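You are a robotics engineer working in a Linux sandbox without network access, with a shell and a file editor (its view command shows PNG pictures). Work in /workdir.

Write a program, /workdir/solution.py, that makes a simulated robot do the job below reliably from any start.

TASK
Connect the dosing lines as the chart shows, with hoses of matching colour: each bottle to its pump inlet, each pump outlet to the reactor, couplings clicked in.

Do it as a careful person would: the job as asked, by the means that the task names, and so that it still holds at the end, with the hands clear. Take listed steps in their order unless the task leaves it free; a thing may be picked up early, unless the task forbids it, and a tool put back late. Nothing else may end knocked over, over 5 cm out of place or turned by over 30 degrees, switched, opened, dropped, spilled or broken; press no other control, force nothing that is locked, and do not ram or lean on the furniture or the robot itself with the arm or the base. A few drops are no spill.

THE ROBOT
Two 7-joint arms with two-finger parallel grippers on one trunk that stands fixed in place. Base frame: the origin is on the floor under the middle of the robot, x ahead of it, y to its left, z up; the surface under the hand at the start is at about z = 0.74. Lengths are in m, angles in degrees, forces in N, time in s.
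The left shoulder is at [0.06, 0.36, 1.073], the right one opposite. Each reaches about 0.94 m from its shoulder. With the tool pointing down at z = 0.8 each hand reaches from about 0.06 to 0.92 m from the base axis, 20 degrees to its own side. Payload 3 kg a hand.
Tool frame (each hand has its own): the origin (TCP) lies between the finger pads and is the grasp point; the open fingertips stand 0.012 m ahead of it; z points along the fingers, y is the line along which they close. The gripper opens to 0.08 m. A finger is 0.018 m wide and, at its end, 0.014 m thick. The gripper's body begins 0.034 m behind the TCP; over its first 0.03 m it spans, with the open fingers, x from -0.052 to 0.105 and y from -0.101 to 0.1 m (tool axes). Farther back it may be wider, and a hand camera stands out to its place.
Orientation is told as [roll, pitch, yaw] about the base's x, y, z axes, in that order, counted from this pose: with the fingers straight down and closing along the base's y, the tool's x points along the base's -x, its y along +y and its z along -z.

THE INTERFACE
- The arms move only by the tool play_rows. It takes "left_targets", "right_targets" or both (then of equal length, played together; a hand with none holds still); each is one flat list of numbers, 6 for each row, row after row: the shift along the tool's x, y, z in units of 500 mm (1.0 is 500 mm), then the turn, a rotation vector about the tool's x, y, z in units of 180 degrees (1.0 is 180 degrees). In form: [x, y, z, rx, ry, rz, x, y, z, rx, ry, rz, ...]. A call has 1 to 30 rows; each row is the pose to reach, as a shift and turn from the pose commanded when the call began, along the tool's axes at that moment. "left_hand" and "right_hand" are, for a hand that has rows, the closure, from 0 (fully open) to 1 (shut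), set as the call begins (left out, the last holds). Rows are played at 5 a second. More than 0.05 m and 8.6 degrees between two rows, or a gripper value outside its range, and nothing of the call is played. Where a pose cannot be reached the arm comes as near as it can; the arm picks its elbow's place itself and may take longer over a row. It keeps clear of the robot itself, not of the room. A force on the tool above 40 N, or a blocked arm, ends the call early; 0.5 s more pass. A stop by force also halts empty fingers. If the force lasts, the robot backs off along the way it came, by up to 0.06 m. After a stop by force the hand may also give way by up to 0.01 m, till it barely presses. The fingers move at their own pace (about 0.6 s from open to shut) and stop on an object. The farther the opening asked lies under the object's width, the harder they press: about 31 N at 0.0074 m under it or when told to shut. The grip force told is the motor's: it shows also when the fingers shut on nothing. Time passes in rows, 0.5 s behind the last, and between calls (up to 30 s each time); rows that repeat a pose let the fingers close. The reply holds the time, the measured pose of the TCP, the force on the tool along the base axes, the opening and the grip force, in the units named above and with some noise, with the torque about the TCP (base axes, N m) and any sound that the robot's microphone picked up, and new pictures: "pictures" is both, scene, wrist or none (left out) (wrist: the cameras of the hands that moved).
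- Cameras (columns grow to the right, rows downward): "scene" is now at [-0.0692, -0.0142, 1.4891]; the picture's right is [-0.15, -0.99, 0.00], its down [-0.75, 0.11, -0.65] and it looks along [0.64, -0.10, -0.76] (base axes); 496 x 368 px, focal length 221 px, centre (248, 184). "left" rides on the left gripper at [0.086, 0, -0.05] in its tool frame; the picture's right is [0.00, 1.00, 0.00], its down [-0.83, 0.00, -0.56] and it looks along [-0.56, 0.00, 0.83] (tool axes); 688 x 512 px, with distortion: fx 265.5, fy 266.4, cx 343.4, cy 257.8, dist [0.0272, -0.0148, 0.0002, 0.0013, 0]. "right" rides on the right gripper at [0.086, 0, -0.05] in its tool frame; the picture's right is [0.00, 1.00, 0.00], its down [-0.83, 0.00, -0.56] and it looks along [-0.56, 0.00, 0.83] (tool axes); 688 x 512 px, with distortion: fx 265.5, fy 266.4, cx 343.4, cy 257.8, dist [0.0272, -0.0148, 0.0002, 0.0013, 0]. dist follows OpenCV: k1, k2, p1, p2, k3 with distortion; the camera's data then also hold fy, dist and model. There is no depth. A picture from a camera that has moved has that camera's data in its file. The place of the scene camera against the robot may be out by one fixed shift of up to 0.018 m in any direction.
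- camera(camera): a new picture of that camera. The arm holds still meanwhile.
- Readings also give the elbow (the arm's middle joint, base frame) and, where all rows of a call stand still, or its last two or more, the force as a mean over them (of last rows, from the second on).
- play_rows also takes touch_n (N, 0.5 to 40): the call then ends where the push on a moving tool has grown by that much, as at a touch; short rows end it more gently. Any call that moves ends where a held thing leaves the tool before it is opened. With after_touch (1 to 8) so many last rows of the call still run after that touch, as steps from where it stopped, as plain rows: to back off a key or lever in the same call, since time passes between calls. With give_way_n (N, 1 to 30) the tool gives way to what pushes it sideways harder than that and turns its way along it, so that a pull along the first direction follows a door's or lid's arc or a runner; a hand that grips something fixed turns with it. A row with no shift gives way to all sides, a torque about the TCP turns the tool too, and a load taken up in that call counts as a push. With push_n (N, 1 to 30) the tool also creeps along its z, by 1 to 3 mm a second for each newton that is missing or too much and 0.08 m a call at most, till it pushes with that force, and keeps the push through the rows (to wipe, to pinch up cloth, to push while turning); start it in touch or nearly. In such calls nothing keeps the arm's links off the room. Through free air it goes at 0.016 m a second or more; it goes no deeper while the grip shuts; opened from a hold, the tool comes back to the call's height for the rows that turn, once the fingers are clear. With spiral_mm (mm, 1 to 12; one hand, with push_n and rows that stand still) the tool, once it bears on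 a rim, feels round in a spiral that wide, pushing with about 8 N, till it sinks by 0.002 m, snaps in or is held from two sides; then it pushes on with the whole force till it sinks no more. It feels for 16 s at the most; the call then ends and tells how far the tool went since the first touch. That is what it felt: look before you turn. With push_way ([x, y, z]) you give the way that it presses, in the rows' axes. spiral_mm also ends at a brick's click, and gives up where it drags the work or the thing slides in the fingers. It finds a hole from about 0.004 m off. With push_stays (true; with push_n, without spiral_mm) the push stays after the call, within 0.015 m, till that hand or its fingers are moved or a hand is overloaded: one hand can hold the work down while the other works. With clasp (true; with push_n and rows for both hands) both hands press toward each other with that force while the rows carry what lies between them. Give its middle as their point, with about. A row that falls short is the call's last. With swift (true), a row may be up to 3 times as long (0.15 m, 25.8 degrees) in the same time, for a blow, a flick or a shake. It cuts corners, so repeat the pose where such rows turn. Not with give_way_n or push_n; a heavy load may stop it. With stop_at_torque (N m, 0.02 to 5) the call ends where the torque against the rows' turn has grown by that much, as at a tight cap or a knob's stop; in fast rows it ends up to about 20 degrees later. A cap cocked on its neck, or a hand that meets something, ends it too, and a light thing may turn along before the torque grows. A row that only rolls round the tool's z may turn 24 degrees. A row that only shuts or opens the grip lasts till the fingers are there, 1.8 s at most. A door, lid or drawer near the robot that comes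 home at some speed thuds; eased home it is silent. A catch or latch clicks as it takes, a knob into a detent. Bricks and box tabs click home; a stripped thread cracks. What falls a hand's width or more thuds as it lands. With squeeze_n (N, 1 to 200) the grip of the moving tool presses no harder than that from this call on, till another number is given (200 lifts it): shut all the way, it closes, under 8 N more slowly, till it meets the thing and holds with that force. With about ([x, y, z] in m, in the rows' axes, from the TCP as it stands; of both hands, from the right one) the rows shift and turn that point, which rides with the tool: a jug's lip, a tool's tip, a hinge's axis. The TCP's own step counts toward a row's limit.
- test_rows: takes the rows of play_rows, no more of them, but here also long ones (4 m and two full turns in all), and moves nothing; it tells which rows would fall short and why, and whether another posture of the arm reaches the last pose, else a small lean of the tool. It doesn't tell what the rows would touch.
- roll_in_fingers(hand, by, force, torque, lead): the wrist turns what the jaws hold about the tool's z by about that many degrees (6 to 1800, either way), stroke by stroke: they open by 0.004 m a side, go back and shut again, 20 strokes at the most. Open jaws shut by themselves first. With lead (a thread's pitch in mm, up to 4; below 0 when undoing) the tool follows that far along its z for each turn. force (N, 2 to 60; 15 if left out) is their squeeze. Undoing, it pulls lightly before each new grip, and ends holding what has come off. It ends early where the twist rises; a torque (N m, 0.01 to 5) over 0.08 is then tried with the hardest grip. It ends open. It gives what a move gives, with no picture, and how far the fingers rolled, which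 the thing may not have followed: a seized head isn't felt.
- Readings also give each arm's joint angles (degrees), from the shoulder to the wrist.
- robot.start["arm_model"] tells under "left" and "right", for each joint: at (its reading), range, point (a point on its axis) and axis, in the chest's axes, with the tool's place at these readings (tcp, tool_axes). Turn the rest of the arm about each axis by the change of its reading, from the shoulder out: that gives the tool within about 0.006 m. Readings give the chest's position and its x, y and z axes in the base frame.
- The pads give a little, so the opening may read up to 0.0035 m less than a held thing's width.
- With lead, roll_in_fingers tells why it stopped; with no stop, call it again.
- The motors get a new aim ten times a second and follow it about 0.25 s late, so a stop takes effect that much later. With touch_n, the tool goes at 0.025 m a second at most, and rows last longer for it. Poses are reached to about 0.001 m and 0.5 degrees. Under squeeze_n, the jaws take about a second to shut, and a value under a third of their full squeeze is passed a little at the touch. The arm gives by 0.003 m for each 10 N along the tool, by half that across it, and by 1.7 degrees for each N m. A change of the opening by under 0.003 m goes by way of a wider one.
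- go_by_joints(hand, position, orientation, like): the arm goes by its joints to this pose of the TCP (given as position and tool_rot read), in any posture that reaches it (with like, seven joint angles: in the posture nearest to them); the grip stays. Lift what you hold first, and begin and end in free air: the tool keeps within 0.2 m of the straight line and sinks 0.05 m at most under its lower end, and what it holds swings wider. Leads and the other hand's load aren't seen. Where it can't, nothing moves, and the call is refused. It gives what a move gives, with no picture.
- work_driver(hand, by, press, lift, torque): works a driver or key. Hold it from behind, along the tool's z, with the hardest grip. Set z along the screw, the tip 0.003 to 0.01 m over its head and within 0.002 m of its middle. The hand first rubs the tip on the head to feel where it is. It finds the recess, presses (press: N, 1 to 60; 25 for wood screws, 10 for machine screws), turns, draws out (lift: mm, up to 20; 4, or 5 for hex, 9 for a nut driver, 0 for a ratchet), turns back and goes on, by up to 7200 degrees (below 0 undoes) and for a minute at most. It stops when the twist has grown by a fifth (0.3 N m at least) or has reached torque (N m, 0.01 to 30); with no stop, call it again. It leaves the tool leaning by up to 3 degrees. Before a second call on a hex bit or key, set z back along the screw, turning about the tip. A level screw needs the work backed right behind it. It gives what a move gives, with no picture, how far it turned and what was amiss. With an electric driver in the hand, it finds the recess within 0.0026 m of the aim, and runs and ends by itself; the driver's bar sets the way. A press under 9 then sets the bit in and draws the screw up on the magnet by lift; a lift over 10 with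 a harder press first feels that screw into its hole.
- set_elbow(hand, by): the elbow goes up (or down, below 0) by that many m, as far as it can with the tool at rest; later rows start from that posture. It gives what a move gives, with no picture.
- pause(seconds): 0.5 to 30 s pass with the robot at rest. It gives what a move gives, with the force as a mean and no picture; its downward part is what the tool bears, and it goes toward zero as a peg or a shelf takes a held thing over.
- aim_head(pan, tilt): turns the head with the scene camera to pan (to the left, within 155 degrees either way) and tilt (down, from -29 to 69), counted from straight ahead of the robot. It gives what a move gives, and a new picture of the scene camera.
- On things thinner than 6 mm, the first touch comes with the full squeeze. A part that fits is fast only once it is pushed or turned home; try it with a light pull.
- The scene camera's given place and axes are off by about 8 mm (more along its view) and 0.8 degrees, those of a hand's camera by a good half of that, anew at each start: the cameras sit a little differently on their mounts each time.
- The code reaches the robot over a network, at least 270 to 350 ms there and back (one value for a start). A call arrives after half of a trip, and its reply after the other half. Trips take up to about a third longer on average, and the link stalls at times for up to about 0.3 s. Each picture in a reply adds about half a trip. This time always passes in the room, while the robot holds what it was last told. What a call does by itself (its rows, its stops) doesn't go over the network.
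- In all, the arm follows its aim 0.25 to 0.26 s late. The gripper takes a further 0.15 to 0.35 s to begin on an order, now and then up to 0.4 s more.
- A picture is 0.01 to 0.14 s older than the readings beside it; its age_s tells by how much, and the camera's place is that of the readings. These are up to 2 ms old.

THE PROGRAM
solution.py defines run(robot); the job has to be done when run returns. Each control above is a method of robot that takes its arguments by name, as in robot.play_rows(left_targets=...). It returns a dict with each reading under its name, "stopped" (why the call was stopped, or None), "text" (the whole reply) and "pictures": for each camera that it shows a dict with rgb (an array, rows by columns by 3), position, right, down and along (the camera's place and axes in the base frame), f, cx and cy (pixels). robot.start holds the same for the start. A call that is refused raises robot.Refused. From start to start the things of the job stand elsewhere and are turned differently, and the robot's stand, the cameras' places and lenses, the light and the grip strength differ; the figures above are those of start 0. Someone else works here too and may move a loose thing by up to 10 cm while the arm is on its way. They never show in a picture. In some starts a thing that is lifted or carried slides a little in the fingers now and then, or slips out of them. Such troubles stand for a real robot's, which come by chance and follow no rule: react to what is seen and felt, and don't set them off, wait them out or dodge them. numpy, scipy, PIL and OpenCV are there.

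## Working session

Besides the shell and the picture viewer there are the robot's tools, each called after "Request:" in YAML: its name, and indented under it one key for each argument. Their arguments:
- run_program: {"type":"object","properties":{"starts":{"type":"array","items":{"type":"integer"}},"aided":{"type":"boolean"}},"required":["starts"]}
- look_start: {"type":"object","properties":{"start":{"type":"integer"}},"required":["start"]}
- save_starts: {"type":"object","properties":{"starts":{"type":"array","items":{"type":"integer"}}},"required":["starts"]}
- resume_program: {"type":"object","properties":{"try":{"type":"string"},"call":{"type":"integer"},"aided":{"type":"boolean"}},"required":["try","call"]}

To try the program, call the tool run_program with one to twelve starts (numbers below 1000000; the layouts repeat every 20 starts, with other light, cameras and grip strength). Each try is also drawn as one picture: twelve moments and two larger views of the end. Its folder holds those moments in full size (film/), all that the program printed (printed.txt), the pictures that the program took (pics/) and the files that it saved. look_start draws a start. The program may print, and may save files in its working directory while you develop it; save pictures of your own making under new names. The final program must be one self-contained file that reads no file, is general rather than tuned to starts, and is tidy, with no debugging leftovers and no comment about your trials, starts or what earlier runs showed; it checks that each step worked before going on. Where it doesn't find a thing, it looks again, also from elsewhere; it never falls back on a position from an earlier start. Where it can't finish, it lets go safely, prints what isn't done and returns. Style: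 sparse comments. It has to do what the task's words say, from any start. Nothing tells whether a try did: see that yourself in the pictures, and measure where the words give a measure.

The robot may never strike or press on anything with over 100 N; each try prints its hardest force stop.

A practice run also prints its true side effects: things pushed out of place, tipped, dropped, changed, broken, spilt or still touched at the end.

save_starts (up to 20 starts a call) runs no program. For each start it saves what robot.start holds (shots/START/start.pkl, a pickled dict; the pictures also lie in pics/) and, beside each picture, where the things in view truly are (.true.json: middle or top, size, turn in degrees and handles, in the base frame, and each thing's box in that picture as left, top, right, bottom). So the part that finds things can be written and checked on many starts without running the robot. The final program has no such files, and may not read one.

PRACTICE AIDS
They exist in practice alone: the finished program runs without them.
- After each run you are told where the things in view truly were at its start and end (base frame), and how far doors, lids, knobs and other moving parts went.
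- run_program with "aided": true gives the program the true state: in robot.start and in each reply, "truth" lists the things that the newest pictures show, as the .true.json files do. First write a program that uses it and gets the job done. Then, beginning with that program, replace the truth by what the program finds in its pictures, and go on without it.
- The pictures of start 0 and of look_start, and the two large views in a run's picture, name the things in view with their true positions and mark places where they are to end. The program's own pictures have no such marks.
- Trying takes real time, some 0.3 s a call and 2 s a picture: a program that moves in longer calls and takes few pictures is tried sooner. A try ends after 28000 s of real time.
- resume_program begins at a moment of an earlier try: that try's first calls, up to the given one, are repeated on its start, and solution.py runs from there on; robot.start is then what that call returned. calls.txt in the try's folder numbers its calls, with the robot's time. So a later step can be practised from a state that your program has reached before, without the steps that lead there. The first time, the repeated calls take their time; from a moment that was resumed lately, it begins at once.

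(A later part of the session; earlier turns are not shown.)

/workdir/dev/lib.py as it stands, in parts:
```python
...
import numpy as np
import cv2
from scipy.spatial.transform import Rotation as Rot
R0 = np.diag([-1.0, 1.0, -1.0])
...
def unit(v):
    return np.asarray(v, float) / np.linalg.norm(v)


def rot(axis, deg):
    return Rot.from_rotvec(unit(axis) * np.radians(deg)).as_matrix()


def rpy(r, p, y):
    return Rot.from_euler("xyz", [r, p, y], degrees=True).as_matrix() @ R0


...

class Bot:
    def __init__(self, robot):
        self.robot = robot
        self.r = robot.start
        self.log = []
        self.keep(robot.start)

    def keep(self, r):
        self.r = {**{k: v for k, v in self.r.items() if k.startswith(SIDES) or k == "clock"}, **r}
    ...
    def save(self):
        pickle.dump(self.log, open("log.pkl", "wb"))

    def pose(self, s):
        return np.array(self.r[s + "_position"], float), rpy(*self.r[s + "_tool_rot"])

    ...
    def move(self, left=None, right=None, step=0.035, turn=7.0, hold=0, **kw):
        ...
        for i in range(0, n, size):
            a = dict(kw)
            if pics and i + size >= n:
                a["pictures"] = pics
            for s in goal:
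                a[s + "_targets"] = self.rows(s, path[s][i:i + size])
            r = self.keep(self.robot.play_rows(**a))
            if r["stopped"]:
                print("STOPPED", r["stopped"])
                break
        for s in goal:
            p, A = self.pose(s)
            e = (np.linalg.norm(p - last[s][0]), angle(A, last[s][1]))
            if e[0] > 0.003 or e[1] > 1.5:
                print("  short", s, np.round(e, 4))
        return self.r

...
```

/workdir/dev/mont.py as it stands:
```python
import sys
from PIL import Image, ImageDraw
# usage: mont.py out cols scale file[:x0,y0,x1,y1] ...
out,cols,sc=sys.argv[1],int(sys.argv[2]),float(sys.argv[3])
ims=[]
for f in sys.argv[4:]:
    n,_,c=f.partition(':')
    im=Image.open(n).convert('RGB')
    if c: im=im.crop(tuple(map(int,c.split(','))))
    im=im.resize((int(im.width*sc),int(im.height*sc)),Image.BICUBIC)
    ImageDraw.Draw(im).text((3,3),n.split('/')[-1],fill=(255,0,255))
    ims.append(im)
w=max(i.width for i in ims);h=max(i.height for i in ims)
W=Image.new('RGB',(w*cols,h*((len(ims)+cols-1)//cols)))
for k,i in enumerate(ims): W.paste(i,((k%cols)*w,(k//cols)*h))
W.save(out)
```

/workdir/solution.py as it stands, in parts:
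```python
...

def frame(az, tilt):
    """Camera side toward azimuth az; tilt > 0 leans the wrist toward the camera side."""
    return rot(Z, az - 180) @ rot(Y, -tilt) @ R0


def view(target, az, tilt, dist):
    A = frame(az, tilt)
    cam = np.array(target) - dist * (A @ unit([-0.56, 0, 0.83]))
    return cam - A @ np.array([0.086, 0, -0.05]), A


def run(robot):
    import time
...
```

Request:
run_program:
  starts: [0]

```text
start 0: the program crashed; ended at 77 s after 30 calls; force stops 0; side effects: none; picture: runs/005_start0/film.png
truly, at the start (base frame, m): red hose middle [0.404, 0.118, 0.75]; red coupling middle [0.411, 0.297, 0.754], turned 132.0 degrees; red coupling middle [0.396, -0.062, 0.754], turned 130.0 degrees; yellow hose middle [0.451, 0.116, 0.75]; yellow coupling middle [0.458, 0.295, 0.754], turned 132.0 degrees; yellow coupling middle [0.443, -0.064, 0.754], turned 130.0 degrees; blue hose middle [0.498, 0.114, 0.75]; blue coupling middle [0.505, 0.294, 0.754], turned 132.0 degrees; blue coupling middle [0.49, -0.066, 0.754], turned 130.0 degrees; yellow hose middle [0.402, -0.371, 0.75]; yellow coupling middle [0.407, -0.191, 0.754], turned 133.0 degrees; yellow coupling middle [0.396, -0.551, 0.754], turned 131.0 degrees; blue hose middle [0.449, -0.372, 0.75]; blue coupling middle [0.454, -0.192, 0.754], turned 133.0 degrees; blue coupling middle [0.443, -0.552, 0.754], turned 131.0 degrees; red hose middle [0.496, -0.374, 0.75]
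truly, at the end (base frame, m): red hose middle [0.404, 0.118, 0.75]; red coupling middle [0.411, 0.297, 0.754], turned 132.0 degrees; red coupling middle [0.396, -0.062, 0.754], turned 130.0 degrees; yellow hose middle [0.451, 0.116, 0.75]; yellow coupling middle [0.458, 0.295, 0.754], turned 132.0 degrees; yellow coupling middle [0.443, -0.064, 0.754], turned 130.0 degrees; blue hose middle [0.498, 0.114, 0.75]; blue coupling middle [0.49, -0.066, 0.754], turned 130.0 degrees; yellow hose middle [0.402, -0.371, 0.75]; yellow coupling middle [0.407, -0.191, 0.754], turned 133.0 degrees; yellow coupling middle [0.396, -0.551, 0.754], turned 131.0 degrees; blue hose middle [0.449, -0.372, 0.75]; blue coupling middle [0.454, -0.192, 0.754], turned 133.0 degrees; blue coupling middle [0.443, -0.552, 0.754], turned 131.0 degrees; red hose middle [0.496, -0.374, 0.75]; red coupling middle [0.501, -0.194, 0.754], turned 133.0 degrees
2.8, 22.6, 23.4, 104.1, -0.2, 42.8, -36.2]
left 230 -10 [0.635, -0.1574, 1.017] [37.5, 49.1, 3.9, 52.5, 7.4, 78.7, 88.6]
left 160 20 [0.5399, -0.0975, 0.9929] [37.9, 17.1, 6.7, 113.8, -18.8, 31.8, 38.5]
  short left [ 0.0587 31.0396]
left 100 -35 [0.6125, -0.1484, 0.9845] [42.7, 64.7, 9.6, 27.7, -18.0, 100.4, -9.7]
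right 180 -15 [0.641, -0.138, 1.0177] [12.5, 24.3, 8.3, 91.0, 1.7, 79.0, 20.0]
right 250 15 [0.6147, -0.2397, 1.0039] [-2.7, 4.8, 12.5, 125.4, 17.5, 43.7, -72.5]
right 130 -10 [0.6354, -0.1181, 1.0164] [14.2, 17.9, 6.8, 102.4, 8.2, 63.5, 66.7]
right 200 20 [0.5391, -0.1794, 0.993] [13.5, -6.5, 7.3, 146.1, 1.0, 20.1, 0.4]
right 260 -35 [0.6593, -0.093, 0.9813] [25.3, 39.8, 9.5, 73.8, -30.4, 93.1, -40.5]
real 44.248260498046875
STOPPED stopped in row 14 (left hand): the force on the tool changed by as much as was asked; the commanded pose now lies on the row's line, as far along as the tool got
  short left [0.0223 0.1   ]
180 0 [0.5996, 0.3308, 0.7523] [-0.8, 0.6, -0.3] [-0.04, 0.02, 0.01] [8.5, 33.5, -4.5, 126.4, 7.1, 20.3, -2.0]
STOPPED stopped in row 14 (left hand): the force on the tool changed by as much as was asked; the commanded pose now lies on the row's line, as far along as the tool got
  short left [0.0247 0.1414]
180 20 [0.5996, 0.3306, 0.7547] [0.1, 0.2, 1.0] [-0.01, -0.03, 0.01] [6.0, 34.6, -1.2, 136.6, 6.1, -11.1, -1.1]
STOPPED stopped in row 14 (left hand): the force on the tool changed by as much as was asked; the commanded pose now lies on the row's line, as far along as the tool got
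  short left [0.0251 0.1415]
180 30 [0.6005, 0.3302, 0.7551] [1.3, 0.0, 0.0] [0.01, 0.03, 0.03] [5.3, 38.3, -0.6, 138.8, 4.6, -27.0, 0.4]
  short left [0.0452 0.3254]
Traceback (most recent call last):
  File "solution.py", line 138, in run
    b.move(left=(p - [0, 0, 0.07], A), step=0.004, touch_n=4)
    ~~~~~~^^^^^^^^^^^^^^^^^^^^^^^^^^^^^^^^^^^^^^^^^^^^^^^^^^^
  File "solution.py", line 81, in move
    r = self.keep(self.robot.play_rows(**a))
                  ~~~~~~~~~~~~~~~~~~~~^^^^^
Refused: row 1 steps farther than a row can; nothing moved
```

```bash
cd /workdir; cat $(ls -d runs/* | tail -1)/printed.txt | cut -c1-220
```

```text
  short left [0.0187 1.1113]
left 180 -15 [0.6325, -0.1213, 1.0191] [34.0, 59.3, 10.4, 32.6, 0.1, 99.1, 40.3]
left 110 15 [0.6148, -0.0352, 1.0027] [12.8, 22.6, 23.4, 104.1, -0.2, 42.8, -36.2]
left 230 -10 [0.635, -0.1574, 1.017] [37.5, 49.1, 3.9, 52.5, 7.4, 78.7, 88.6]
left 160 20 [0.5399, -0.0975, 0.9929] [37.9, 17.1, 6.7, 113.8, -18.8, 31.8, 38.5]
  short left [ 0.0587 31.0396]
left 100 -35 [0.6125, -0.1484, 0.9845] [42.7, 64.7, 9.6, 27.7, -18.0, 100.4, -9.7]
right 180 -15 [0.641, -0.138, 1.0177] [12.5, 24.3, 8.3, 91.0, 1.7, 79.0, 20.0]
right 250 15 [0.6147, -0.2397, 1.0039] [-2.7, 4.8, 12.5, 125.4, 17.5, 43.7, -72.5]
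right 130 -10 [0.6354, -0.1181, 1.0164] [14.2, 17.9, 6.8, 102.4, 8.2, 63.5, 66.7]
right 200 20 [0.5391, -0.1794, 0.993] [13.5, -6.5, 7.3, 146.1, 1.0, 20.1, 0.4]
right 260 -35 [0.6593, -0.093, 0.9813] [25.3, 39.8, 9.5, 73.8, -30.4, 93.1, -40.5]
real 44.248260498046875
STOPPED stopped in row 14 (left hand): the force on the tool changed by as much as was asked; the commanded pose now lies on the row's line, as far along as the tool got
  short left [0.0223 0.1   ]
180 0 [0.5996, 0.3308, 0.7523] [-0.8, 0.6, -0.3] [-0.04, 0.02, 0.01] [8.5, 33.5, -4.5, 126.4, 7.1, 20.3, -2.0]
STOPPED stopped in row 14 (left hand): the force on the tool changed by as much as was asked; the commanded pose now lies on the row's line, as far along as the tool got
  short left [0.0247 0.1414]
180 20 [0.5996, 0.3306, 0.7547] [0.1, 0.2, 1.0] [-0.01, -0.03, 0.01] [6.0, 34.6, -1.2, 136.6, 6.1, -11.1, -1.1]
STOPPED stopped in row 14 (left hand): the force on the tool changed by as much as was asked; the commanded pose now lies on the row's line, as far along as the tool got
  short left [0.0251 0.1415]
180 30 [0.6005, 0.3302, 0.7551] [1.3, 0.0, 0.0] [0.01, 0.03, 0.03] [5.3, 38.3, -0.6, 138.8, 4.6, -27.0, 0.4]
  short left [0.0452 0.3254]
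Traceback (most recent call last):
  File "solution.py", line 138, in run
    b.move(left=(p - [0, 0, 0.07], A), step=0.004, touch_n=4)
    ~~~~~~^^^^^^^^^^^^^^^^^^^^^^^^^^^^^^^^^^^^^^^^^^^^^^^^^^^
  File "solution.py", line 81, in move
    r = self.keep(self.robot.play_rows(**a))
                  ~~~~~~~~~~~~~~~~~~~~^^^^^
Refused: row 1 steps farther than a row can; nothing moved
```

```bash
cd /workdir; python3 - <<'E'
s=open('dev/lib.py').read()
s=s.replace("""                print("STOPPED", r["stopped"])
                break
""","""                print("STOPPED", r["stopped"][:90])
                return r
            if any(np.linalg.norm(self.pose(s)[0] - path[s][min(i + size, n) - 1][0]) > 0.008 for s in goal):
                print("FELL SHORT", r["text"][:300])
                break
""")
s=s.replace('''class Bot:''','''def frame(az, tilt):
    """Camera side toward azimuth az; tilt > 0 leans the wrist toward the camera side."""
    return rot(Z, az - 180) @ rot(Y, -tilt) @ R0


def view(target, az, tilt, dist):
    A = frame(az, tilt)
    cam = np.array(target) - dist * (A @ unit([-0.56, 0, 0.83]))
    return cam - A @ np.array([0.086, 0, -0.05]), A


class Bot:''')
open('dev/lib.py','w').write(s)
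E
cat > dev/e3.py <<'E'


def run(robot):
    b = Bot(robot)
    c = np.array([0.652, -0.138, 0.852])
    b.move(right=([0.45, -0.45, 1.1], rpy(0, 0, 0)))
    for s, sg in (("left", 1), ("right", -1)):
        for az, tilt, d in ((180, 0, 0.25), (180 - 70 * sg, 15, 0.27), (180 + 50 * sg, -10, 0.25), (180 - 20 * sg, 25, 0.27), (180 + 90 * sg, -50, 0.22)):
            b.move(**{s: view(c + [0, 0.0, 0], az, tilt, d)}, hold=1, pictures="wrist")
            print(s, az, tilt, b.r[s + "_position"], b.r[s + "_joint angles"])
        b.move(**{s: ([0.5, 0.35 * sg, 1.1], rpy(0, 0, 0))})
    b.save()
    p = np.array([0.64, 0.22, 0.80])
    b.move(left=(p + [0, 0, 0.1], frame(180, 0)), left_hand=0.8)
    for az, tilt in ((90, 35), (90, 40), (90, 50), (180, 0), (270, -45), (270, -55), (270, -60), (270, -65), (270, -70), (270, -80)):
        A = frame(az, tilt)
        b.move(left=(p + [0, 0, 0.07], A))
        if tilt == 0:
            continue
        b.move(left=(p + [0, 0, 0.02 * (abs(tilt) in (50, 80))], A))
        b.move(left=(p - [0, 0, 0.055], A), step=0.004, touch_n=4)
        print(az, tilt, b.r["left_position"], b.r["left_contact_force"], b.r["left_moment"], b.r["left_joint angles"])
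        b.move(left=(p + [0, 0, 0.07], A))
E
cat dev/lib.py dev/e3.py > solution.py
```

```text
(no output)
```

Request:
run_program:
  starts: [0]
  aided: true

```text
start 0: the program ran to its end; ended at 131 s after 51 calls; force stops 1, the hardest at 40 N; side effects: none; picture: runs/006_start0/film.png
truly, at the start (base frame, m): red hose middle [0.404, 0.118, 0.75]; red coupling middle [0.411, 0.297, 0.754], turned 132.0 degrees; red coupling middle [0.396, -0.062, 0.754], turned 130.0 degrees; yellow hose middle [0.451, 0.116, 0.75]; yellow coupling middle [0.458, 0.295, 0.754], turned 132.0 degrees; yellow coupling middle [0.443, -0.064, 0.754], turned 130.0 degrees; blue hose middle [0.498, 0.114, 0.75]; blue coupling middle [0.505, 0.294, 0.754], turned 132.0 degrees; blue coupling middle [0.49, -0.066, 0.754], turned 130.0 degrees; yellow hose middle [0.402, -0.371, 0.75]; yellow coupling middle [0.407, -0.191, 0.754], turned 133.0 degrees; yellow coupling middle [0.396, -0.551, 0.754], turned 131.0 degrees; blue hose middle [0.449, -0.372, 0.75]; blue coupling middle [0.454, -0.192, 0.754], turned 133.0 degrees; blue coupling middle [0.443, -0.552, 0.754], turned 131.0 degrees; red hose middle [0.496, -0.374, 0.75]
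truly, at the end (base frame, m): red hose middle [0.404, 0.118, 0.75]; red coupling middle [0.411, 0.297, 0.754], turned 132.0 degrees; red coupling middle [0.396, -0.062, 0.754], turned 130.0 degrees; yellow hose middle [0.451, 0.116, 0.75]; yellow coupling middle [0.458, 0.295, 0.754], turned 132.0 degrees; yellow coupling middle [0.443, -0.064, 0.754], turned 130.0 degrees; blue hose middle [0.498, 0.114, 0.75]; blue coupling middle [0.505, 0.294, 0.754], turned 132.0 degrees; blue coupling middle [0.49, -0.066, 0.754], turned 130.0 degrees; yellow hose middle [0.402, -0.371, 0.75]; yellow coupling middle [0.407, -0.191, 0.754], turned 133.0 degrees; yellow coupling middle [0.396, -0.551, 0.754], turned 131.0 degrees; blue hose middle [0.449, -0.372, 0.75]; blue coupling middle [0.454, -0.192, 0.754], turned 133.0 degrees; blue coupling middle [0.443, -0.552, 0.754], turned 131.0 degrees; red hose middle [0.496, -0.374, 0.75]
8.7, 88.9]
left 160 25 [0.5281, -0.0928, 0.9808] [39.2, 15.7, 5.0, 119.3, -28.2, 24.2, 47.4]
left 270 -50 [0.6527, -0.0592, 0.9662] [11.5, 32.2, 21.0, 99.7, 57.7, 38.8, 74.0]
right 180 0 [0.599, -0.1387, 1.0089] [11.6, 9.7, 11.2, 115.8, -2.3, 54.8, 24.0]
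right 250 15 [0.6149, -0.2392, 1.0034] [-1.4, 4.9, 11.1, 125.4, 17.8, 43.7, -72.6]
right 130 -10 [0.6355, -0.1193, 1.0162] [15.1, 17.7, 5.7, 102.8, 8.6, 63.1, 66.7]
right 200 25 [0.5274, -0.1832, 0.9825] [16.8, -7.3, 4.2, 151.8, 1.0, 10.3, -0.1]
right 90 -50 [0.652, -0.2155, 0.9647] [5.7, 20.2, -4.1, 113.3, 60.6, 63.5, 54.7]
STOPPED stopped in row 13 (left hand): the force on the tool changed by as much as was asked; the 
90 35 [0.6403, 0.2206, 0.7553] [0.6, 1.2, 0.3] [0.04, -0.02, 0.0] [-36.0, 53.4, 43.0, 115.9, 3.8, 23.6, -99.1]
STOPPED stopped in row 11 (left hand): the force on the tool changed by as much as was asked; the 
90 40 [0.6399, 0.2199, 0.7632] [-0.1, -0.4, -0.2] [-0.01, -0.02, -0.03] [-40.3, 55.7, 46.7, 116.0, 5.6, 25.1, -102.8]
STOPPED stopped in row 11 (left hand): the force on the tool changed by as much as was asked; the 
90 50 [0.6408, 0.2208, 0.7818] [-0.4, 0.6, -0.3] [0.06, 0.0, -0.02] [-48.4, 61.1, 53.1, 115.8, 9.3, 28.8, -109.2]
STOPPED stopped in row 13 (left hand): the force on the tool passed its limit at 40 N (the reading
270 -45 [0.6404, 0.2202, 0.7549] [-0.2, 0.5, 1.1] [-0.05, 0.03, -0.01] [-7.0, 43.3, 12.6, 110.2, 60.0, 43.4, 41.0]
STOPPED stopped in row 13 (left hand): the force on the tool changed by as much as was asked; the 
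270 -55 [0.64, 0.2209, 0.7568] [0.1, 0.3, 0.3] [-0.03, 0.0, 0.05] [-10.9, 45.8, 13.6, 108.3, 64.8, 51.5, 35.5]
STOPPED stopped in row 11 (left hand): the force on the tool changed by as much as was asked; the 
270 -60 [0.6399, 0.2203, 0.7623] [-0.4, -0.3, 1.4] [0.07, 0.0, 0.04] [-12.9, 46.8, 14.2, 107.5, 66.5, 55.9, 33.4]
STOPPED stopped in row 10 (left hand): the force on the tool changed by as much as was asked; the 
270 -65 [0.6398, 0.2201, 0.7679] [-0.5, -0.4, 0.5] [0.01, -0.03, 0.0] [-14.8, 48.0, 14.8, 106.5, 67.8, 60.2, 32.0]
STOPPED stopped in row 8 (left hand): the force on the tool changed by as much as was asked; the c
270 -70 [0.6404, 0.2204, 0.7737] [-0.9, -0.1, 0.1] [0.02, -0.01, 0.02] [-16.8, 49.6, 15.5, 105.3, 69.0, 64.8, 30.5]
STOPPED stopped in row 11 (left hand): the force on the tool changed by as much as was asked; the 
270 -80 [0.6402, 0.2202, 0.7835] [-0.4, 1.2, 0.9] [0.0, 0.0, -0.02] [-20.2, 53.3, 16.9, 102.7, 70.6, 73.5, 28.4]
```

```bash
cd /workdir; python3 dev/mont.py dev/a.png 3 3 runs/004_start0/pics/012_left.png:270,0,490,150 runs/004_start0/pics/002_right.png:280,80,500,290 runs/004_start0/pics/013_scene.png:80,60,260,200;  python3 dev/mont.py dev/b.png 4 1 runs/006_start0/film/0[4-9]* runs/006_start0/film/1*
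```

```text
(no output)
```

View /workdir/dev/a.png

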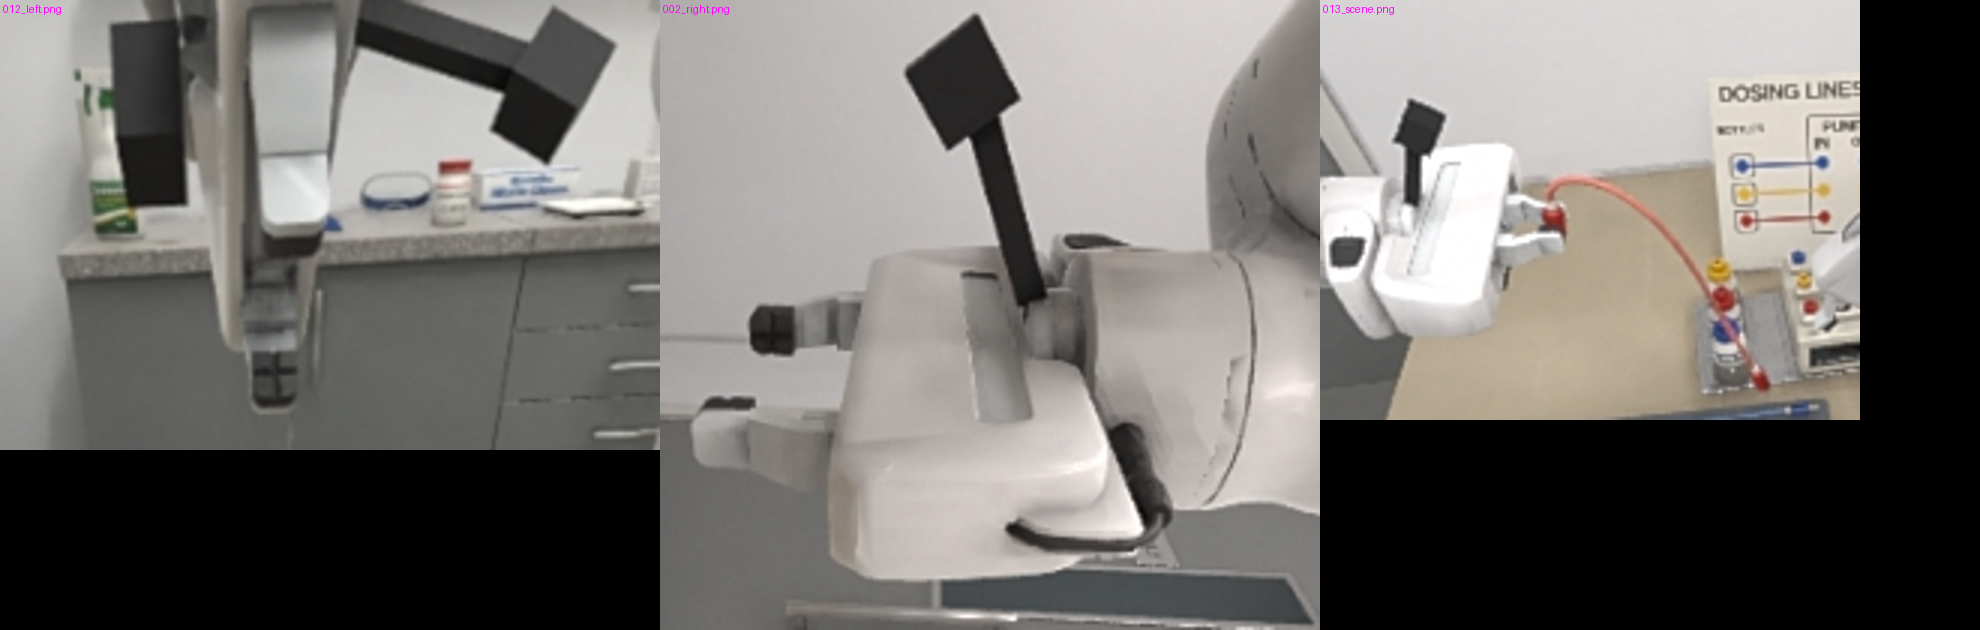

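View /workdir/dev/b.png

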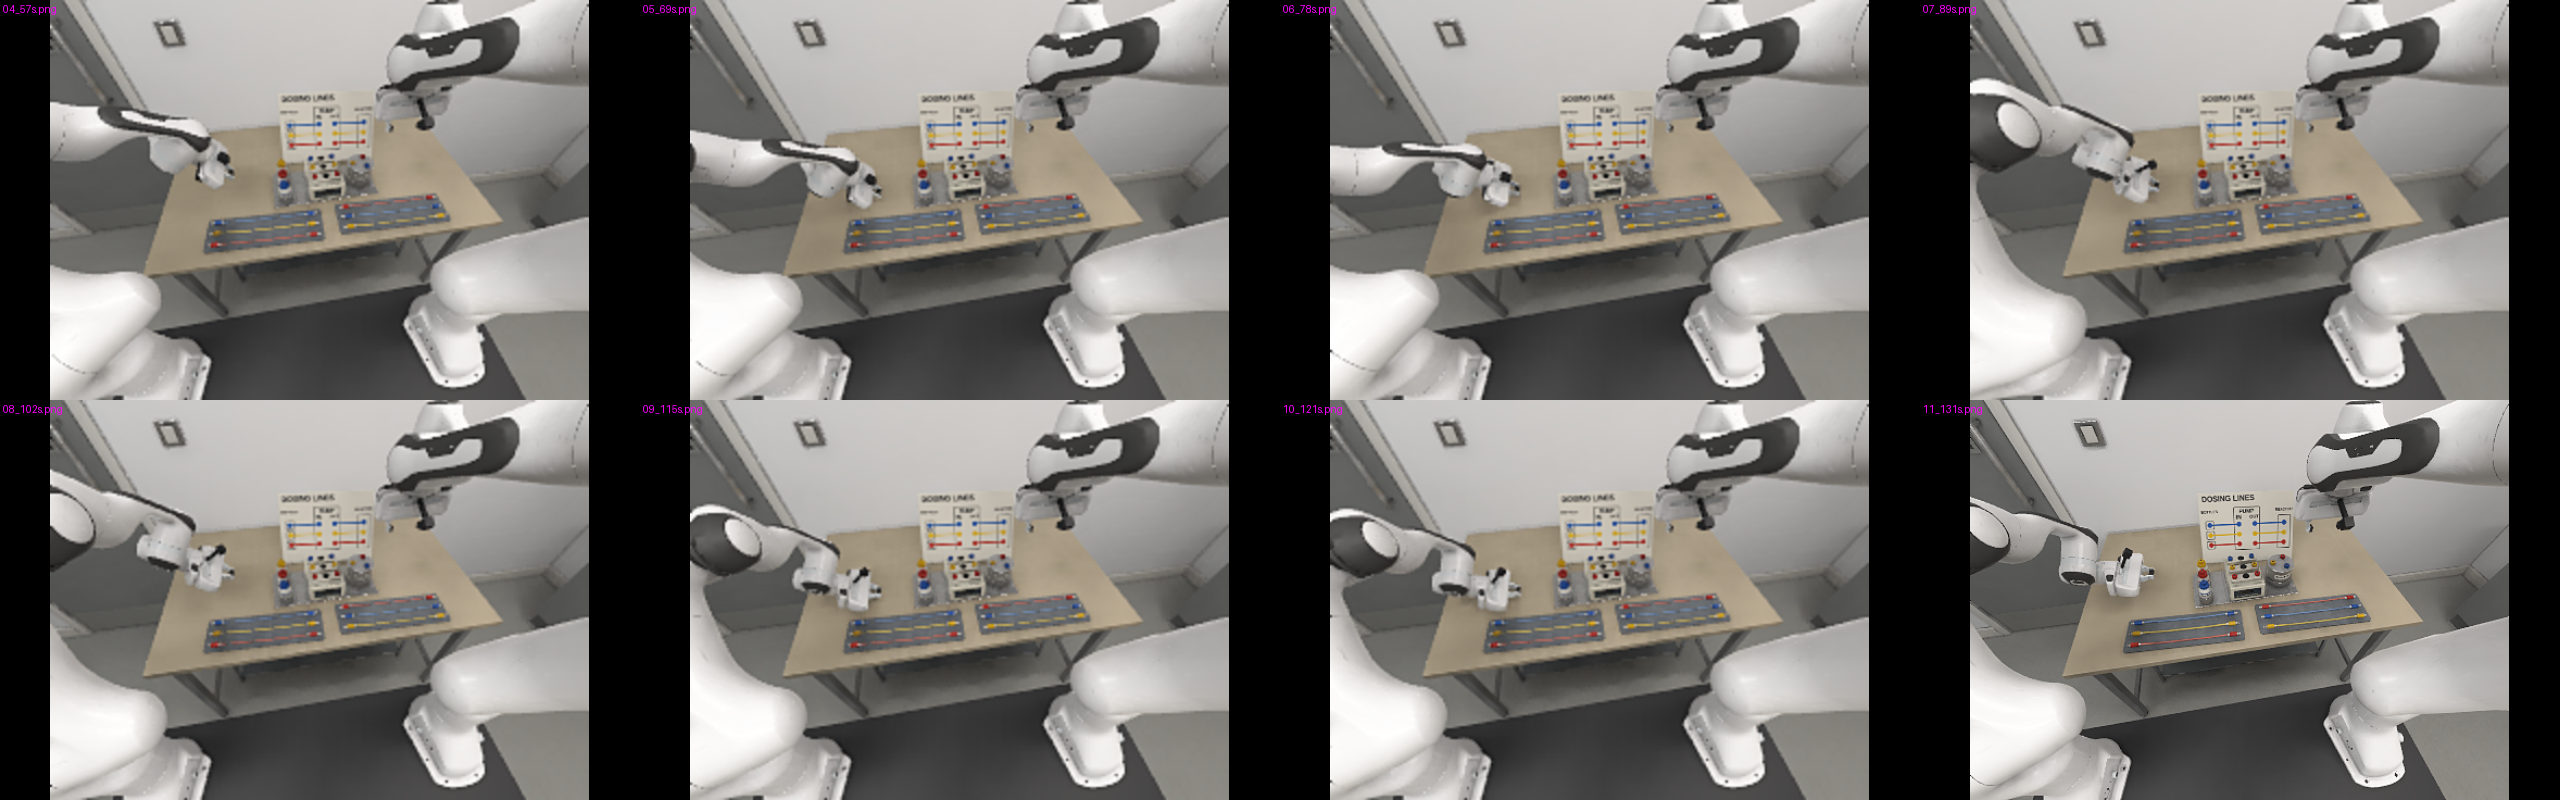

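```bash
cd /workdir
P=runs/006_start0/pics; ls $P | grep png | tr '\n' ' '; python3 dev/mont.py dev/a.png 3 1 $(ls $P/*.png | grep -v 000_ | sed -n '1p;2p;5p;7p;9p;10p')
```

```text
000_left.png 000_right.png 000_scene.png 002_left.png 003_left.png 005_left.png 006_left.png 008_left.png 011_right.png 012_right.png 014_right.png 015_right.png 017_right.png 
```

View /workdir/dev/a.png

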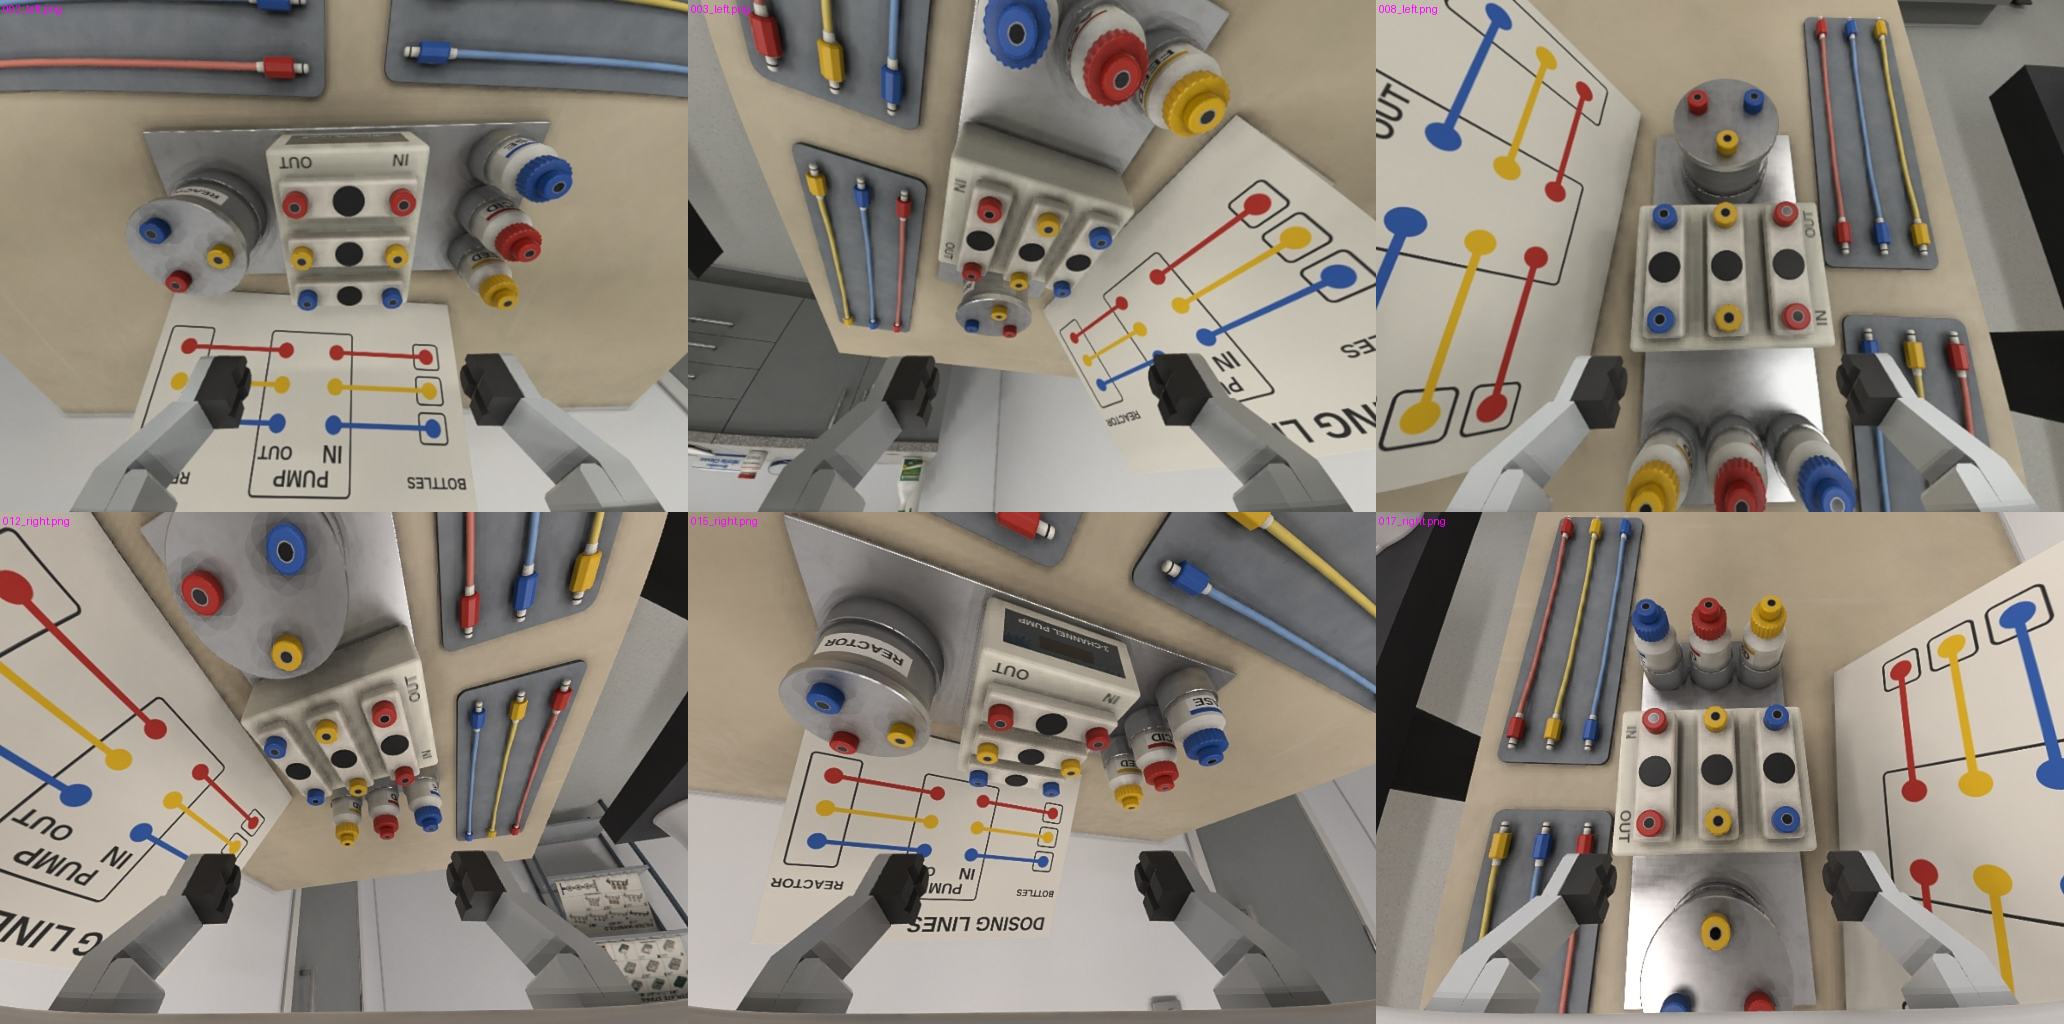

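```bash
cd /workdir; cat > dev/vis.py <<'E'


COLOURS = ("red", "yellow", "blue")
HUES = {"red": (0, 16), "yellow": (47, 12), "blue": (216, 16)}


class View:
    """A picture with its camera; fix is the mount's error in camera axes (shift, turn)."""

    def __init__(self, pic, fix=None):
        self.rgb = np.asarray(pic["rgb"])
        self.K = np.array([[pic["f"], 0, pic["cx"]], [0, pic.get("fy", pic["f"]), pic["cy"]], [0, 0, 1.0]])
        self.dist = np.array(pic.get("dist", np.zeros(5)), float)
        axes = np.column_stack([pic["right"], pic["down"], pic["along"]])
        self.told = np.array(pic["position"], float), Rot.from_matrix(axes).as_matrix()
        self.mount(np.zeros(6) if fix is None else fix)
        hsv = cv2.cvtColor(self.rgb.astype(np.float32) / 255, cv2.COLOR_RGB2HSV)
        self.hue, self.sat, self.val = hsv[..., 0], hsv[..., 1], hsv[..., 2]

    def mount(self, fix):
        self.p = self.told[0] + self.told[1] @ fix[:3]
        self.R = self.told[1] @ Rot.from_rotvec(fix[3:]).as_matrix()

    def project(self, pts):
        c = (np.atleast_2d(pts) - self.p) @ self.R
        x, y = (c[:, :2] / np.maximum(c[:, 2:], 1e-3)).T
        k1, k2, p1, p2, k3 = self.dist
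        r2 = np.minimum(x * x + y * y, 3.0)
        g = 1 + r2 * (k1 + r2 * (k2 + r2 * k3))
        u = x * g + 2 * p1 * x * y + p2 * (r2 + 2 * x * x)
        v = y * g + p1 * (r2 + 2 * y * y) + 2 * p2 * x * y
        return np.column_stack([self.K[0, 0] * u + self.K[0, 2], self.K[1, 1] * v + self.K[1, 2]]) - PIX

    def rays(self, uv):
        n = cv2.undistortPoints(np.reshape(uv, (-1, 1, 2)).astype(float) + PIX, self.K, self.dist)[:, 0]
        d = np.column_stack([n, np.ones(len(n))]) @ self.R.T
        return d / np.linalg.norm(d, axis=1, keepdims=True)

    def on_level(self, uv, z):
        d = self.rays(uv)
        return self.p + d * ((z - self.p[2]) / np.minimum(d[:, 2:], -1e-3))

    def mask(self, colour, sat):
        mid, half = HUES[colour]
        return (np.abs((self.hue - mid + 180) % 360 - 180) < half) & (self.sat > sat) & (self.val > 0.12)


PIX = 0.5


def find_bores(v):
    """Grey spots that are wholly ringed by a port's colour: (colour, pixel, area)."""
    out = []
    chroma = v.sat * v.val
    for colour in COLOURS:
        m = v.mask(colour, 0.5)
        holes, n = ndimage.label(ndimage.binary_fill_holes(m) & ~m)
        for i, box in enumerate(ndimage.find_objects(holes)):
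            box = tuple(slice(max(s.start - 4, 0), s.stop + 4) for s in box)
            hole = holes[box] == i + 1
            if hole.sum() < 6 or v.sat[box][hole].min() > 0.38:
                continue
            inner = ndimage.binary_dilation(hole, iterations=2)
            ring = inner & ~ndimage.binary_dilation(hole)
            w = np.clip(1 - chroma[box] / np.median(chroma[box][ring]), 0, 1)
            w = np.clip((w - 0.2) / 0.5, 0, 1) * inner
            if w.sum() < 4:
                continue
            r, c = ndimage.center_of_mass(w)
            out.append((colour, np.array([c + box[1].start, r + box[0].start]), w.sum()))
    return out
E
sed -i 's/^import cv2/import cv2\nfrom scipy import ndimage\nfrom scipy.optimize import least_squares/' dev/lib.py
cat > dev/t1.py <<'E'
exec(open('dev/lib.py').read()); exec(open('dev/vis.py').read())
import json,sys
for s in range(20):
    d=pickle.load(open(f'shots/{s}/start.pkl','rb'))['pictures']
    for cam in ('left','right'):
        v=View(d[cam]); row={}
        for t in json.load(open(f'shots/{s}/pics/000_{cam}.true.json'))['things']:
            u=v.project(t['centre'])[0]
            if not(15<u[0]<670 and 15<u[1]<330): continue
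            k=4 if 'coup' in t['name'] else 7
            x,y=int(u[0]),int(u[1]); S=v.sat[y-k:y+k+1,x-k:x+k+1].ravel(); H=v.hue[y-k:y+k+1,x-k:x+k+1].ravel(); V=v.val[y-k:y+k+1,x-k:x+k+1].ravel()
            i=np.argsort(S)[-20:]
            row[t['name']]='%3d/%.2f/%.2f'%((np.median((H[i]+30)%360)-30),np.median(S[i]),np.median(V[i]))
        print(s,cam[0],v.rgb.shape[:2] if s<1 else '',int(v.K[0,0]),' '.join(row.get(c+' '+k,'      -      ') for k in('coupling','hose') for c in COLOURS),len(find_bores(v)))
E
python3 dev/t1.py
cat > dev/t2.py <<'E'
exec(open('dev/lib.py').read()); exec(open('dev/vis.py').read())
log=pickle.load(open('runs/006_start0/log.pkl','rb'))
for PIX in (0.0,0.5):
  views=[(c,View(p)) for r in log for c,p in r['pictures'].items() if c!='scene']
  pts=[];obs=[]
  for vi,(c,v) in enumerate(views):
    for col,uv,a in find_bores(v):
        P=v.on_level(uv,0.852)[0]
        for i,(cc,Q) in enumerate(pts):
            if cc==col and np.linalg.norm(P-Q)<0.025: break
        else: pts.append((col,P)); i=len(pts)-1
        obs.append((vi,i,uv,a))
  cnt=np.bincount([o[1] for o in obs]); print(cnt)
  obs=[o for o in obs if cnt[o[1]]>2]
  def res(x):
    for c,v in views: v.mount(x[:6] if c=='left' else x[6:12])
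    P=x[12:].reshape(-1,3)
    r=[(views[vi][1].project(P[i])[0]-uv) for vi,i,uv,a in obs]
    return np.concatenate([np.ravel(r)/0.3,x[:12]/np.tile([.005]*3+[.01]*3,2)])
  s=least_squares(res,np.concatenate([np.zeros(12)]+[p for c,p in pts]),loss='soft_l1',x_scale=0.001)
  r=res(s.x)[:-12].reshape(-1,2)*0.3
  print('PIX',PIX,'rms',np.sqrt((r**2).mean()),'max',np.abs(r).max(),len(obs)); print(s.x[:12].reshape(2,6).round(4))
for (c,_),p,n in zip(pts,s.x[12:].reshape(-1,3),cnt):
    if n>2: print(c,p.round(4),n)
for vi in range(len(views)):
    k=[j for j,o in enumerate(obs) if o[0]==vi]; print(vi,views[vi][0],len(k),r[k].mean(0).round(2),r[k].std(0).round(2))
P=s.x[12:].reshape(-1,3)
print('bore diam',np.round([2*np.sqrt(a/np.pi/abs(unit(P[i]-views[vi][1].p)[2])*( unit(P[i]-views[vi][1].p)@views[vi][1].R[:,2])**3)*np.linalg.norm(P[i]-views[vi][1].p)/266 for vi,i,uv,a in obs][::8],4))
pickle.dump((s.x[:12].reshape(2,6),[(c,p) for (c,_),p,n in zip(pts,P,cnt) if n>2]),open('dev/cal0.pkl','wb'))
E
python3 dev/t2.py
```

```text
0 l (512, 688) 265   4/0.75/0.72  44/0.83/0.88 219/0.69/0.45   9/0.46/0.83  48/0.49/0.92 212/0.32/0.78 5
0 r (512, 688) 265   3/0.78/0.55  43/0.84/0.75 219/0.69/0.54   9/0.44/0.68  45/0.51/0.72 214/0.31/0.61 8
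1 l  265       -        40/0.89/0.59 220/0.63/0.40       -        41/0.59/0.66 214/0.26/0.59 4
1 r  265       -             -             -             -             -             -       12
2 l  265       -             -             -             -             -             -       5
2 r  265       -             -             -             -             -             -       11
3 l  265       -             -       221/0.58/0.64       -             -             -       3
3 r  265   2/0.75/0.41  46/0.80/0.59 220/0.72/0.47   4/0.38/0.58  50/0.46/0.60 215/0.40/0.62 11
4 l  265       -        45/0.87/0.55 219/0.69/0.46       -        49/0.51/0.69 211/0.35/0.62 5
4 r  265       -             -       219/0.67/0.60   8/0.45/0.83  49/0.50/0.88 212/0.36/0.72 10
5 l  265       -             -             -             -             -             -       9
5 r  265       -             -             -             -             -             -       10
6 l  265       -             -             -             -             -             -       6
6 r  265       -             -       219/0.72/0.54 103/0.15/0.38       -       213/0.39/0.67 11
7 l  265       -             -             -             -             -             -       6
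7 r  265   0/0.70/0.65  45/0.78/0.82 221/0.71/0.66   0/0.36/0.66  48/0.43/0.75 217/0.41/0.67 6
8 l  265   2/0.69/0.57  46/0.78/0.75 220/0.67/0.55   7/0.38/0.52  49/0.45/0.69 212/0.36/0.62 0
8 r  265   2/0.60/0.41       -       216/0.29/0.21 206/0.13/0.47       -             -       7
9 l  265       -             -             -             -             -             -       4
9 r  265       -             -       220/0.69/0.53   6/0.44/0.53       -             -       12
10 l  265       -             -             -             -             -             -       5
10 r  265       -             -       220/0.66/0.37   9/0.49/0.63       -       213/0.34/0.62 7
11 l  265       -             -       219/0.66/0.61       -             -       214/0.31/0.67 6
11 r  265       -             -       220/0.64/0.47   8/0.49/0.71       -             -       10
12 l  265       -             -             -             -             -             -       7
12 r  265       -             -             -             -             -             -       12
13 l  265       -             -             -             -             -             -       4
13 r  265       -             -             -             -             -             -       9
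14 l  265   0/0.68/0.38  49/0.71/0.27 219/0.75/0.29   3/0.36/0.53  58/0.40/0.66 213/0.44/0.60 5
14 r  265       -             -             -             -             -             -       8
15 l  265       -             -             -             -             -             -       5
15 r  265       -             -             -             -             -             -       10
16 l  265       -             -       220/0.75/0.38       -             -       215/0.44/0.48 4
16 r  265       -        47/0.81/0.65 220/0.74/0.52   3/0.37/0.60       -       215/0.43/0.68 11
17 l  265   1/0.53/0.33  46/0.76/0.52 219/0.71/0.28 203/0.13/0.41  54/0.39/0.36 212/0.38/0.51 4
17 r  265   3/0.74/0.56  45/0.83/0.66 219/0.68/0.47   8/0.42/0.63  49/0.48/0.72 211/0.34/0.64 3
18 l  265       -             -       220/0.66/0.50       -             -             -       4
18 r  265       -        44/0.23/0.40 221/0.50/0.45   1/0.29/0.50       -       216/0.16/0.37 9
19 l  265       -        46/0.82/0.54 219/0.73/0.38       -        50/0.47/0.63 214/0.40/0.63 8
19 r  265   4/0.77/0.39  47/0.79/0.56 219/0.73/0.49   6/0.37/0.56  52/0.46/0.59 213/0.40/0.51 7
[12 10  9  7  9  9  9  7  9  5  6  5]
PIX 0.0 rms 0.3218154724888829 max 1.4809381768820629 97
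[[-0.0054 -0.0022 -0.0012  0.006   0.0117  0.0067]
 [-0.0002  0.0009 -0.0009 -0.0016  0.0061  0.0079]]
[12 10  9  7  9  9  9  7  9  5  6  5]
PIX 0.5 rms 0.31934133515322777 max 1.3191616288274304 97
[[-0.0055 -0.0022 -0.0011  0.0076  0.0107  0.0068]
 [-0.0003  0.0008 -0.0008 -0.0003  0.0052  0.0078]]
red [ 0.5954 -0.0926  0.8533] 12
red [ 0.597  -0.1825  0.8533] 10
red [0.6433 0.0282 0.8543] 9
red [ 0.6776 -0.3075  0.8536] 7
yellow [ 0.6483 -0.2587  0.8533] 9
yellow [ 0.6494 -0.0916  0.8533] 9
blue [0.5813 0.0271 0.8545] 9
blue [ 0.6206 -0.3086  0.8534] 7
yellow [ 0.651  -0.1816  0.8533] 9
yellow [0.7052 0.0294 0.8544] 5
blue [ 0.705  -0.1806  0.8536] 6
blue [ 0.7034 -0.0905  0.8531] 5
0 right 8 [ 0.12 -0.08] [0.07 0.15]
1 left 5 [ 0.01 -0.08] [0.09 0.1 ]
2 left 10 [ 0.06 -0.01] [0.13 0.07]
3 left 6 [-0.07 -0.21] [0.05 0.07]
4 left 11 [0.28 0.52] [0.15 0.25]
5 left 3 [0.09 0.96] [0.17 0.25]
6 left 9 [-0.61 -0.4 ] [0.12 0.14]
7 right 12 [-0.1  -0.02] [0.06 0.12]
8 right 7 [ 0.15 -0.6 ] [0.06 0.17]
9 right 11 [0.14 0.18] [0.08 0.22]
10 right 5 [0.04 0.08] [0.05 0.1 ]
11 right 10 [-0.3  0.1] [0.1  0.08]
bore diam [0.0086 0.009  0.009  0.009  0.0085 0.0092 0.0091 0.009  0.0094 0.0093
 0.0095 0.0096 0.0096]
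```

```bash
cd /workdir; cat > dev/t3.py <<'E'
exec(open('dev/lib.py').read()); exec(open('dev/vis.py').read())
fix,ports=pickle.load(open('dev/cal0.pkl','rb')); FIX={'left':fix[0],'right':fix[1]}
log=pickle.load(open('runs/006_start0/log.pkl','rb'))
views=[View(p,FIX[c]) for r in log for c,p in r['pictures'].items() if c!='scene']
def ortho(v,o,a,b,w,h,sc):
    g=np.stack(np.meshgrid(np.arange(w),np.arange(h)),-1).reshape(-1,2)
    P=o+np.outer((g[:,0]-w/2)/sc,a)+np.outer((g[:,1]-h/2)/sc,b)
    uv=v.project(P).reshape(h,w,2).astype(np.float32)
    im=cv2.remap(v.rgb,uv[...,0],uv[...,1],cv2.INTER_CUBIC)
    for k in range(-20,21):
        x=int(w/2+k*0.005*sc); cv2.line(im,(x,0),(x,14 if k%2==0 else 7),(255,0,255),1)
        y=int(h/2+k*0.005*sc); cv2.line(im,(0,y),(14 if k%2==0 else 7,y),(255,0,255),1)
    cv2.drawMarker(im,(w//2,h//2),(0,255,0),cv2.MARKER_CROSS,20)
    return im
log2=pickle.load(open('runs/004_start0/log.pkl','rb'))
v2=[View(r['pictures']['left'],FIX['left']) for r in log2 if 'left' in r['pictures']]
ax=unit([0.013,0.309,0]); ims=[]
for v in (v2[2],v2[3]): ims.append(ortho(v,np.array([0.411,0.297,0.754]),ax,np.cross(ax,Z),900,300,12000))
ax=unit([0.009,0.31,0])
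ims.append(ortho(views[2],np.array([0.501,-0.194,0.754]),ax,np.cross(ax,Z),900,300,12000))
ims.append(ortho(views[8],np.array([0.501,-0.194,0.754]),ax,np.cross(ax,Z),900,300,12000))
# vertical planes through ports
ims.append(ortho(views[10],ports[1][1],Y,-Z,900,300,5000))
ims.append(ortho(views[10],ports[7][1],Y,-Z,900,300,5000))
cv2.imwrite('dev/a.png',np.vstack([np.hstack(ims[i:i+2]) for i in (0,2,4)])[...,::-1])
def tri(rs):
    A=sum(np.eye(3)-np.outer(v,v) for o,v in rs); b=sum((np.eye(3)-np.outer(v,v))@o for o,v in rs)
    p=np.linalg.solve(A,b); return p.round(4),np.round([np.linalg.norm(np.cross(p-o,v)) for o,v in rs],4)
for guess in ([0.596,-0.1375,0.84],[0.65,-0.1365,0.84]):
    rs=[]
    for v in views[2:]:
        lab,n=ndimage.label(v.val<0.2); u=v.project(guess)[0].astype(int)
        if lab[u[1],u[0]]: r,c=ndimage.center_of_mass(lab==lab[u[1],u[0]]); rs.append((v.p,v.rays([c,r])[0]))
    print(tri(rs))
E
python3 dev/t3.py
```

```text
(array([ 0.5961, -0.1376,  0.8414]), array([0.0001, 0.0003, 0.0005, 0.0005, 0.0003, 0.0007, 0.0002, 0.0001]))
(array([ 0.6502, -0.1366,  0.8414]), array([0.0002, 0.0003, 0.0005, 0.0004, 0.0006, 0.0002, 0.0005, 0.0001,
       0.0001, 0.0003]))
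```

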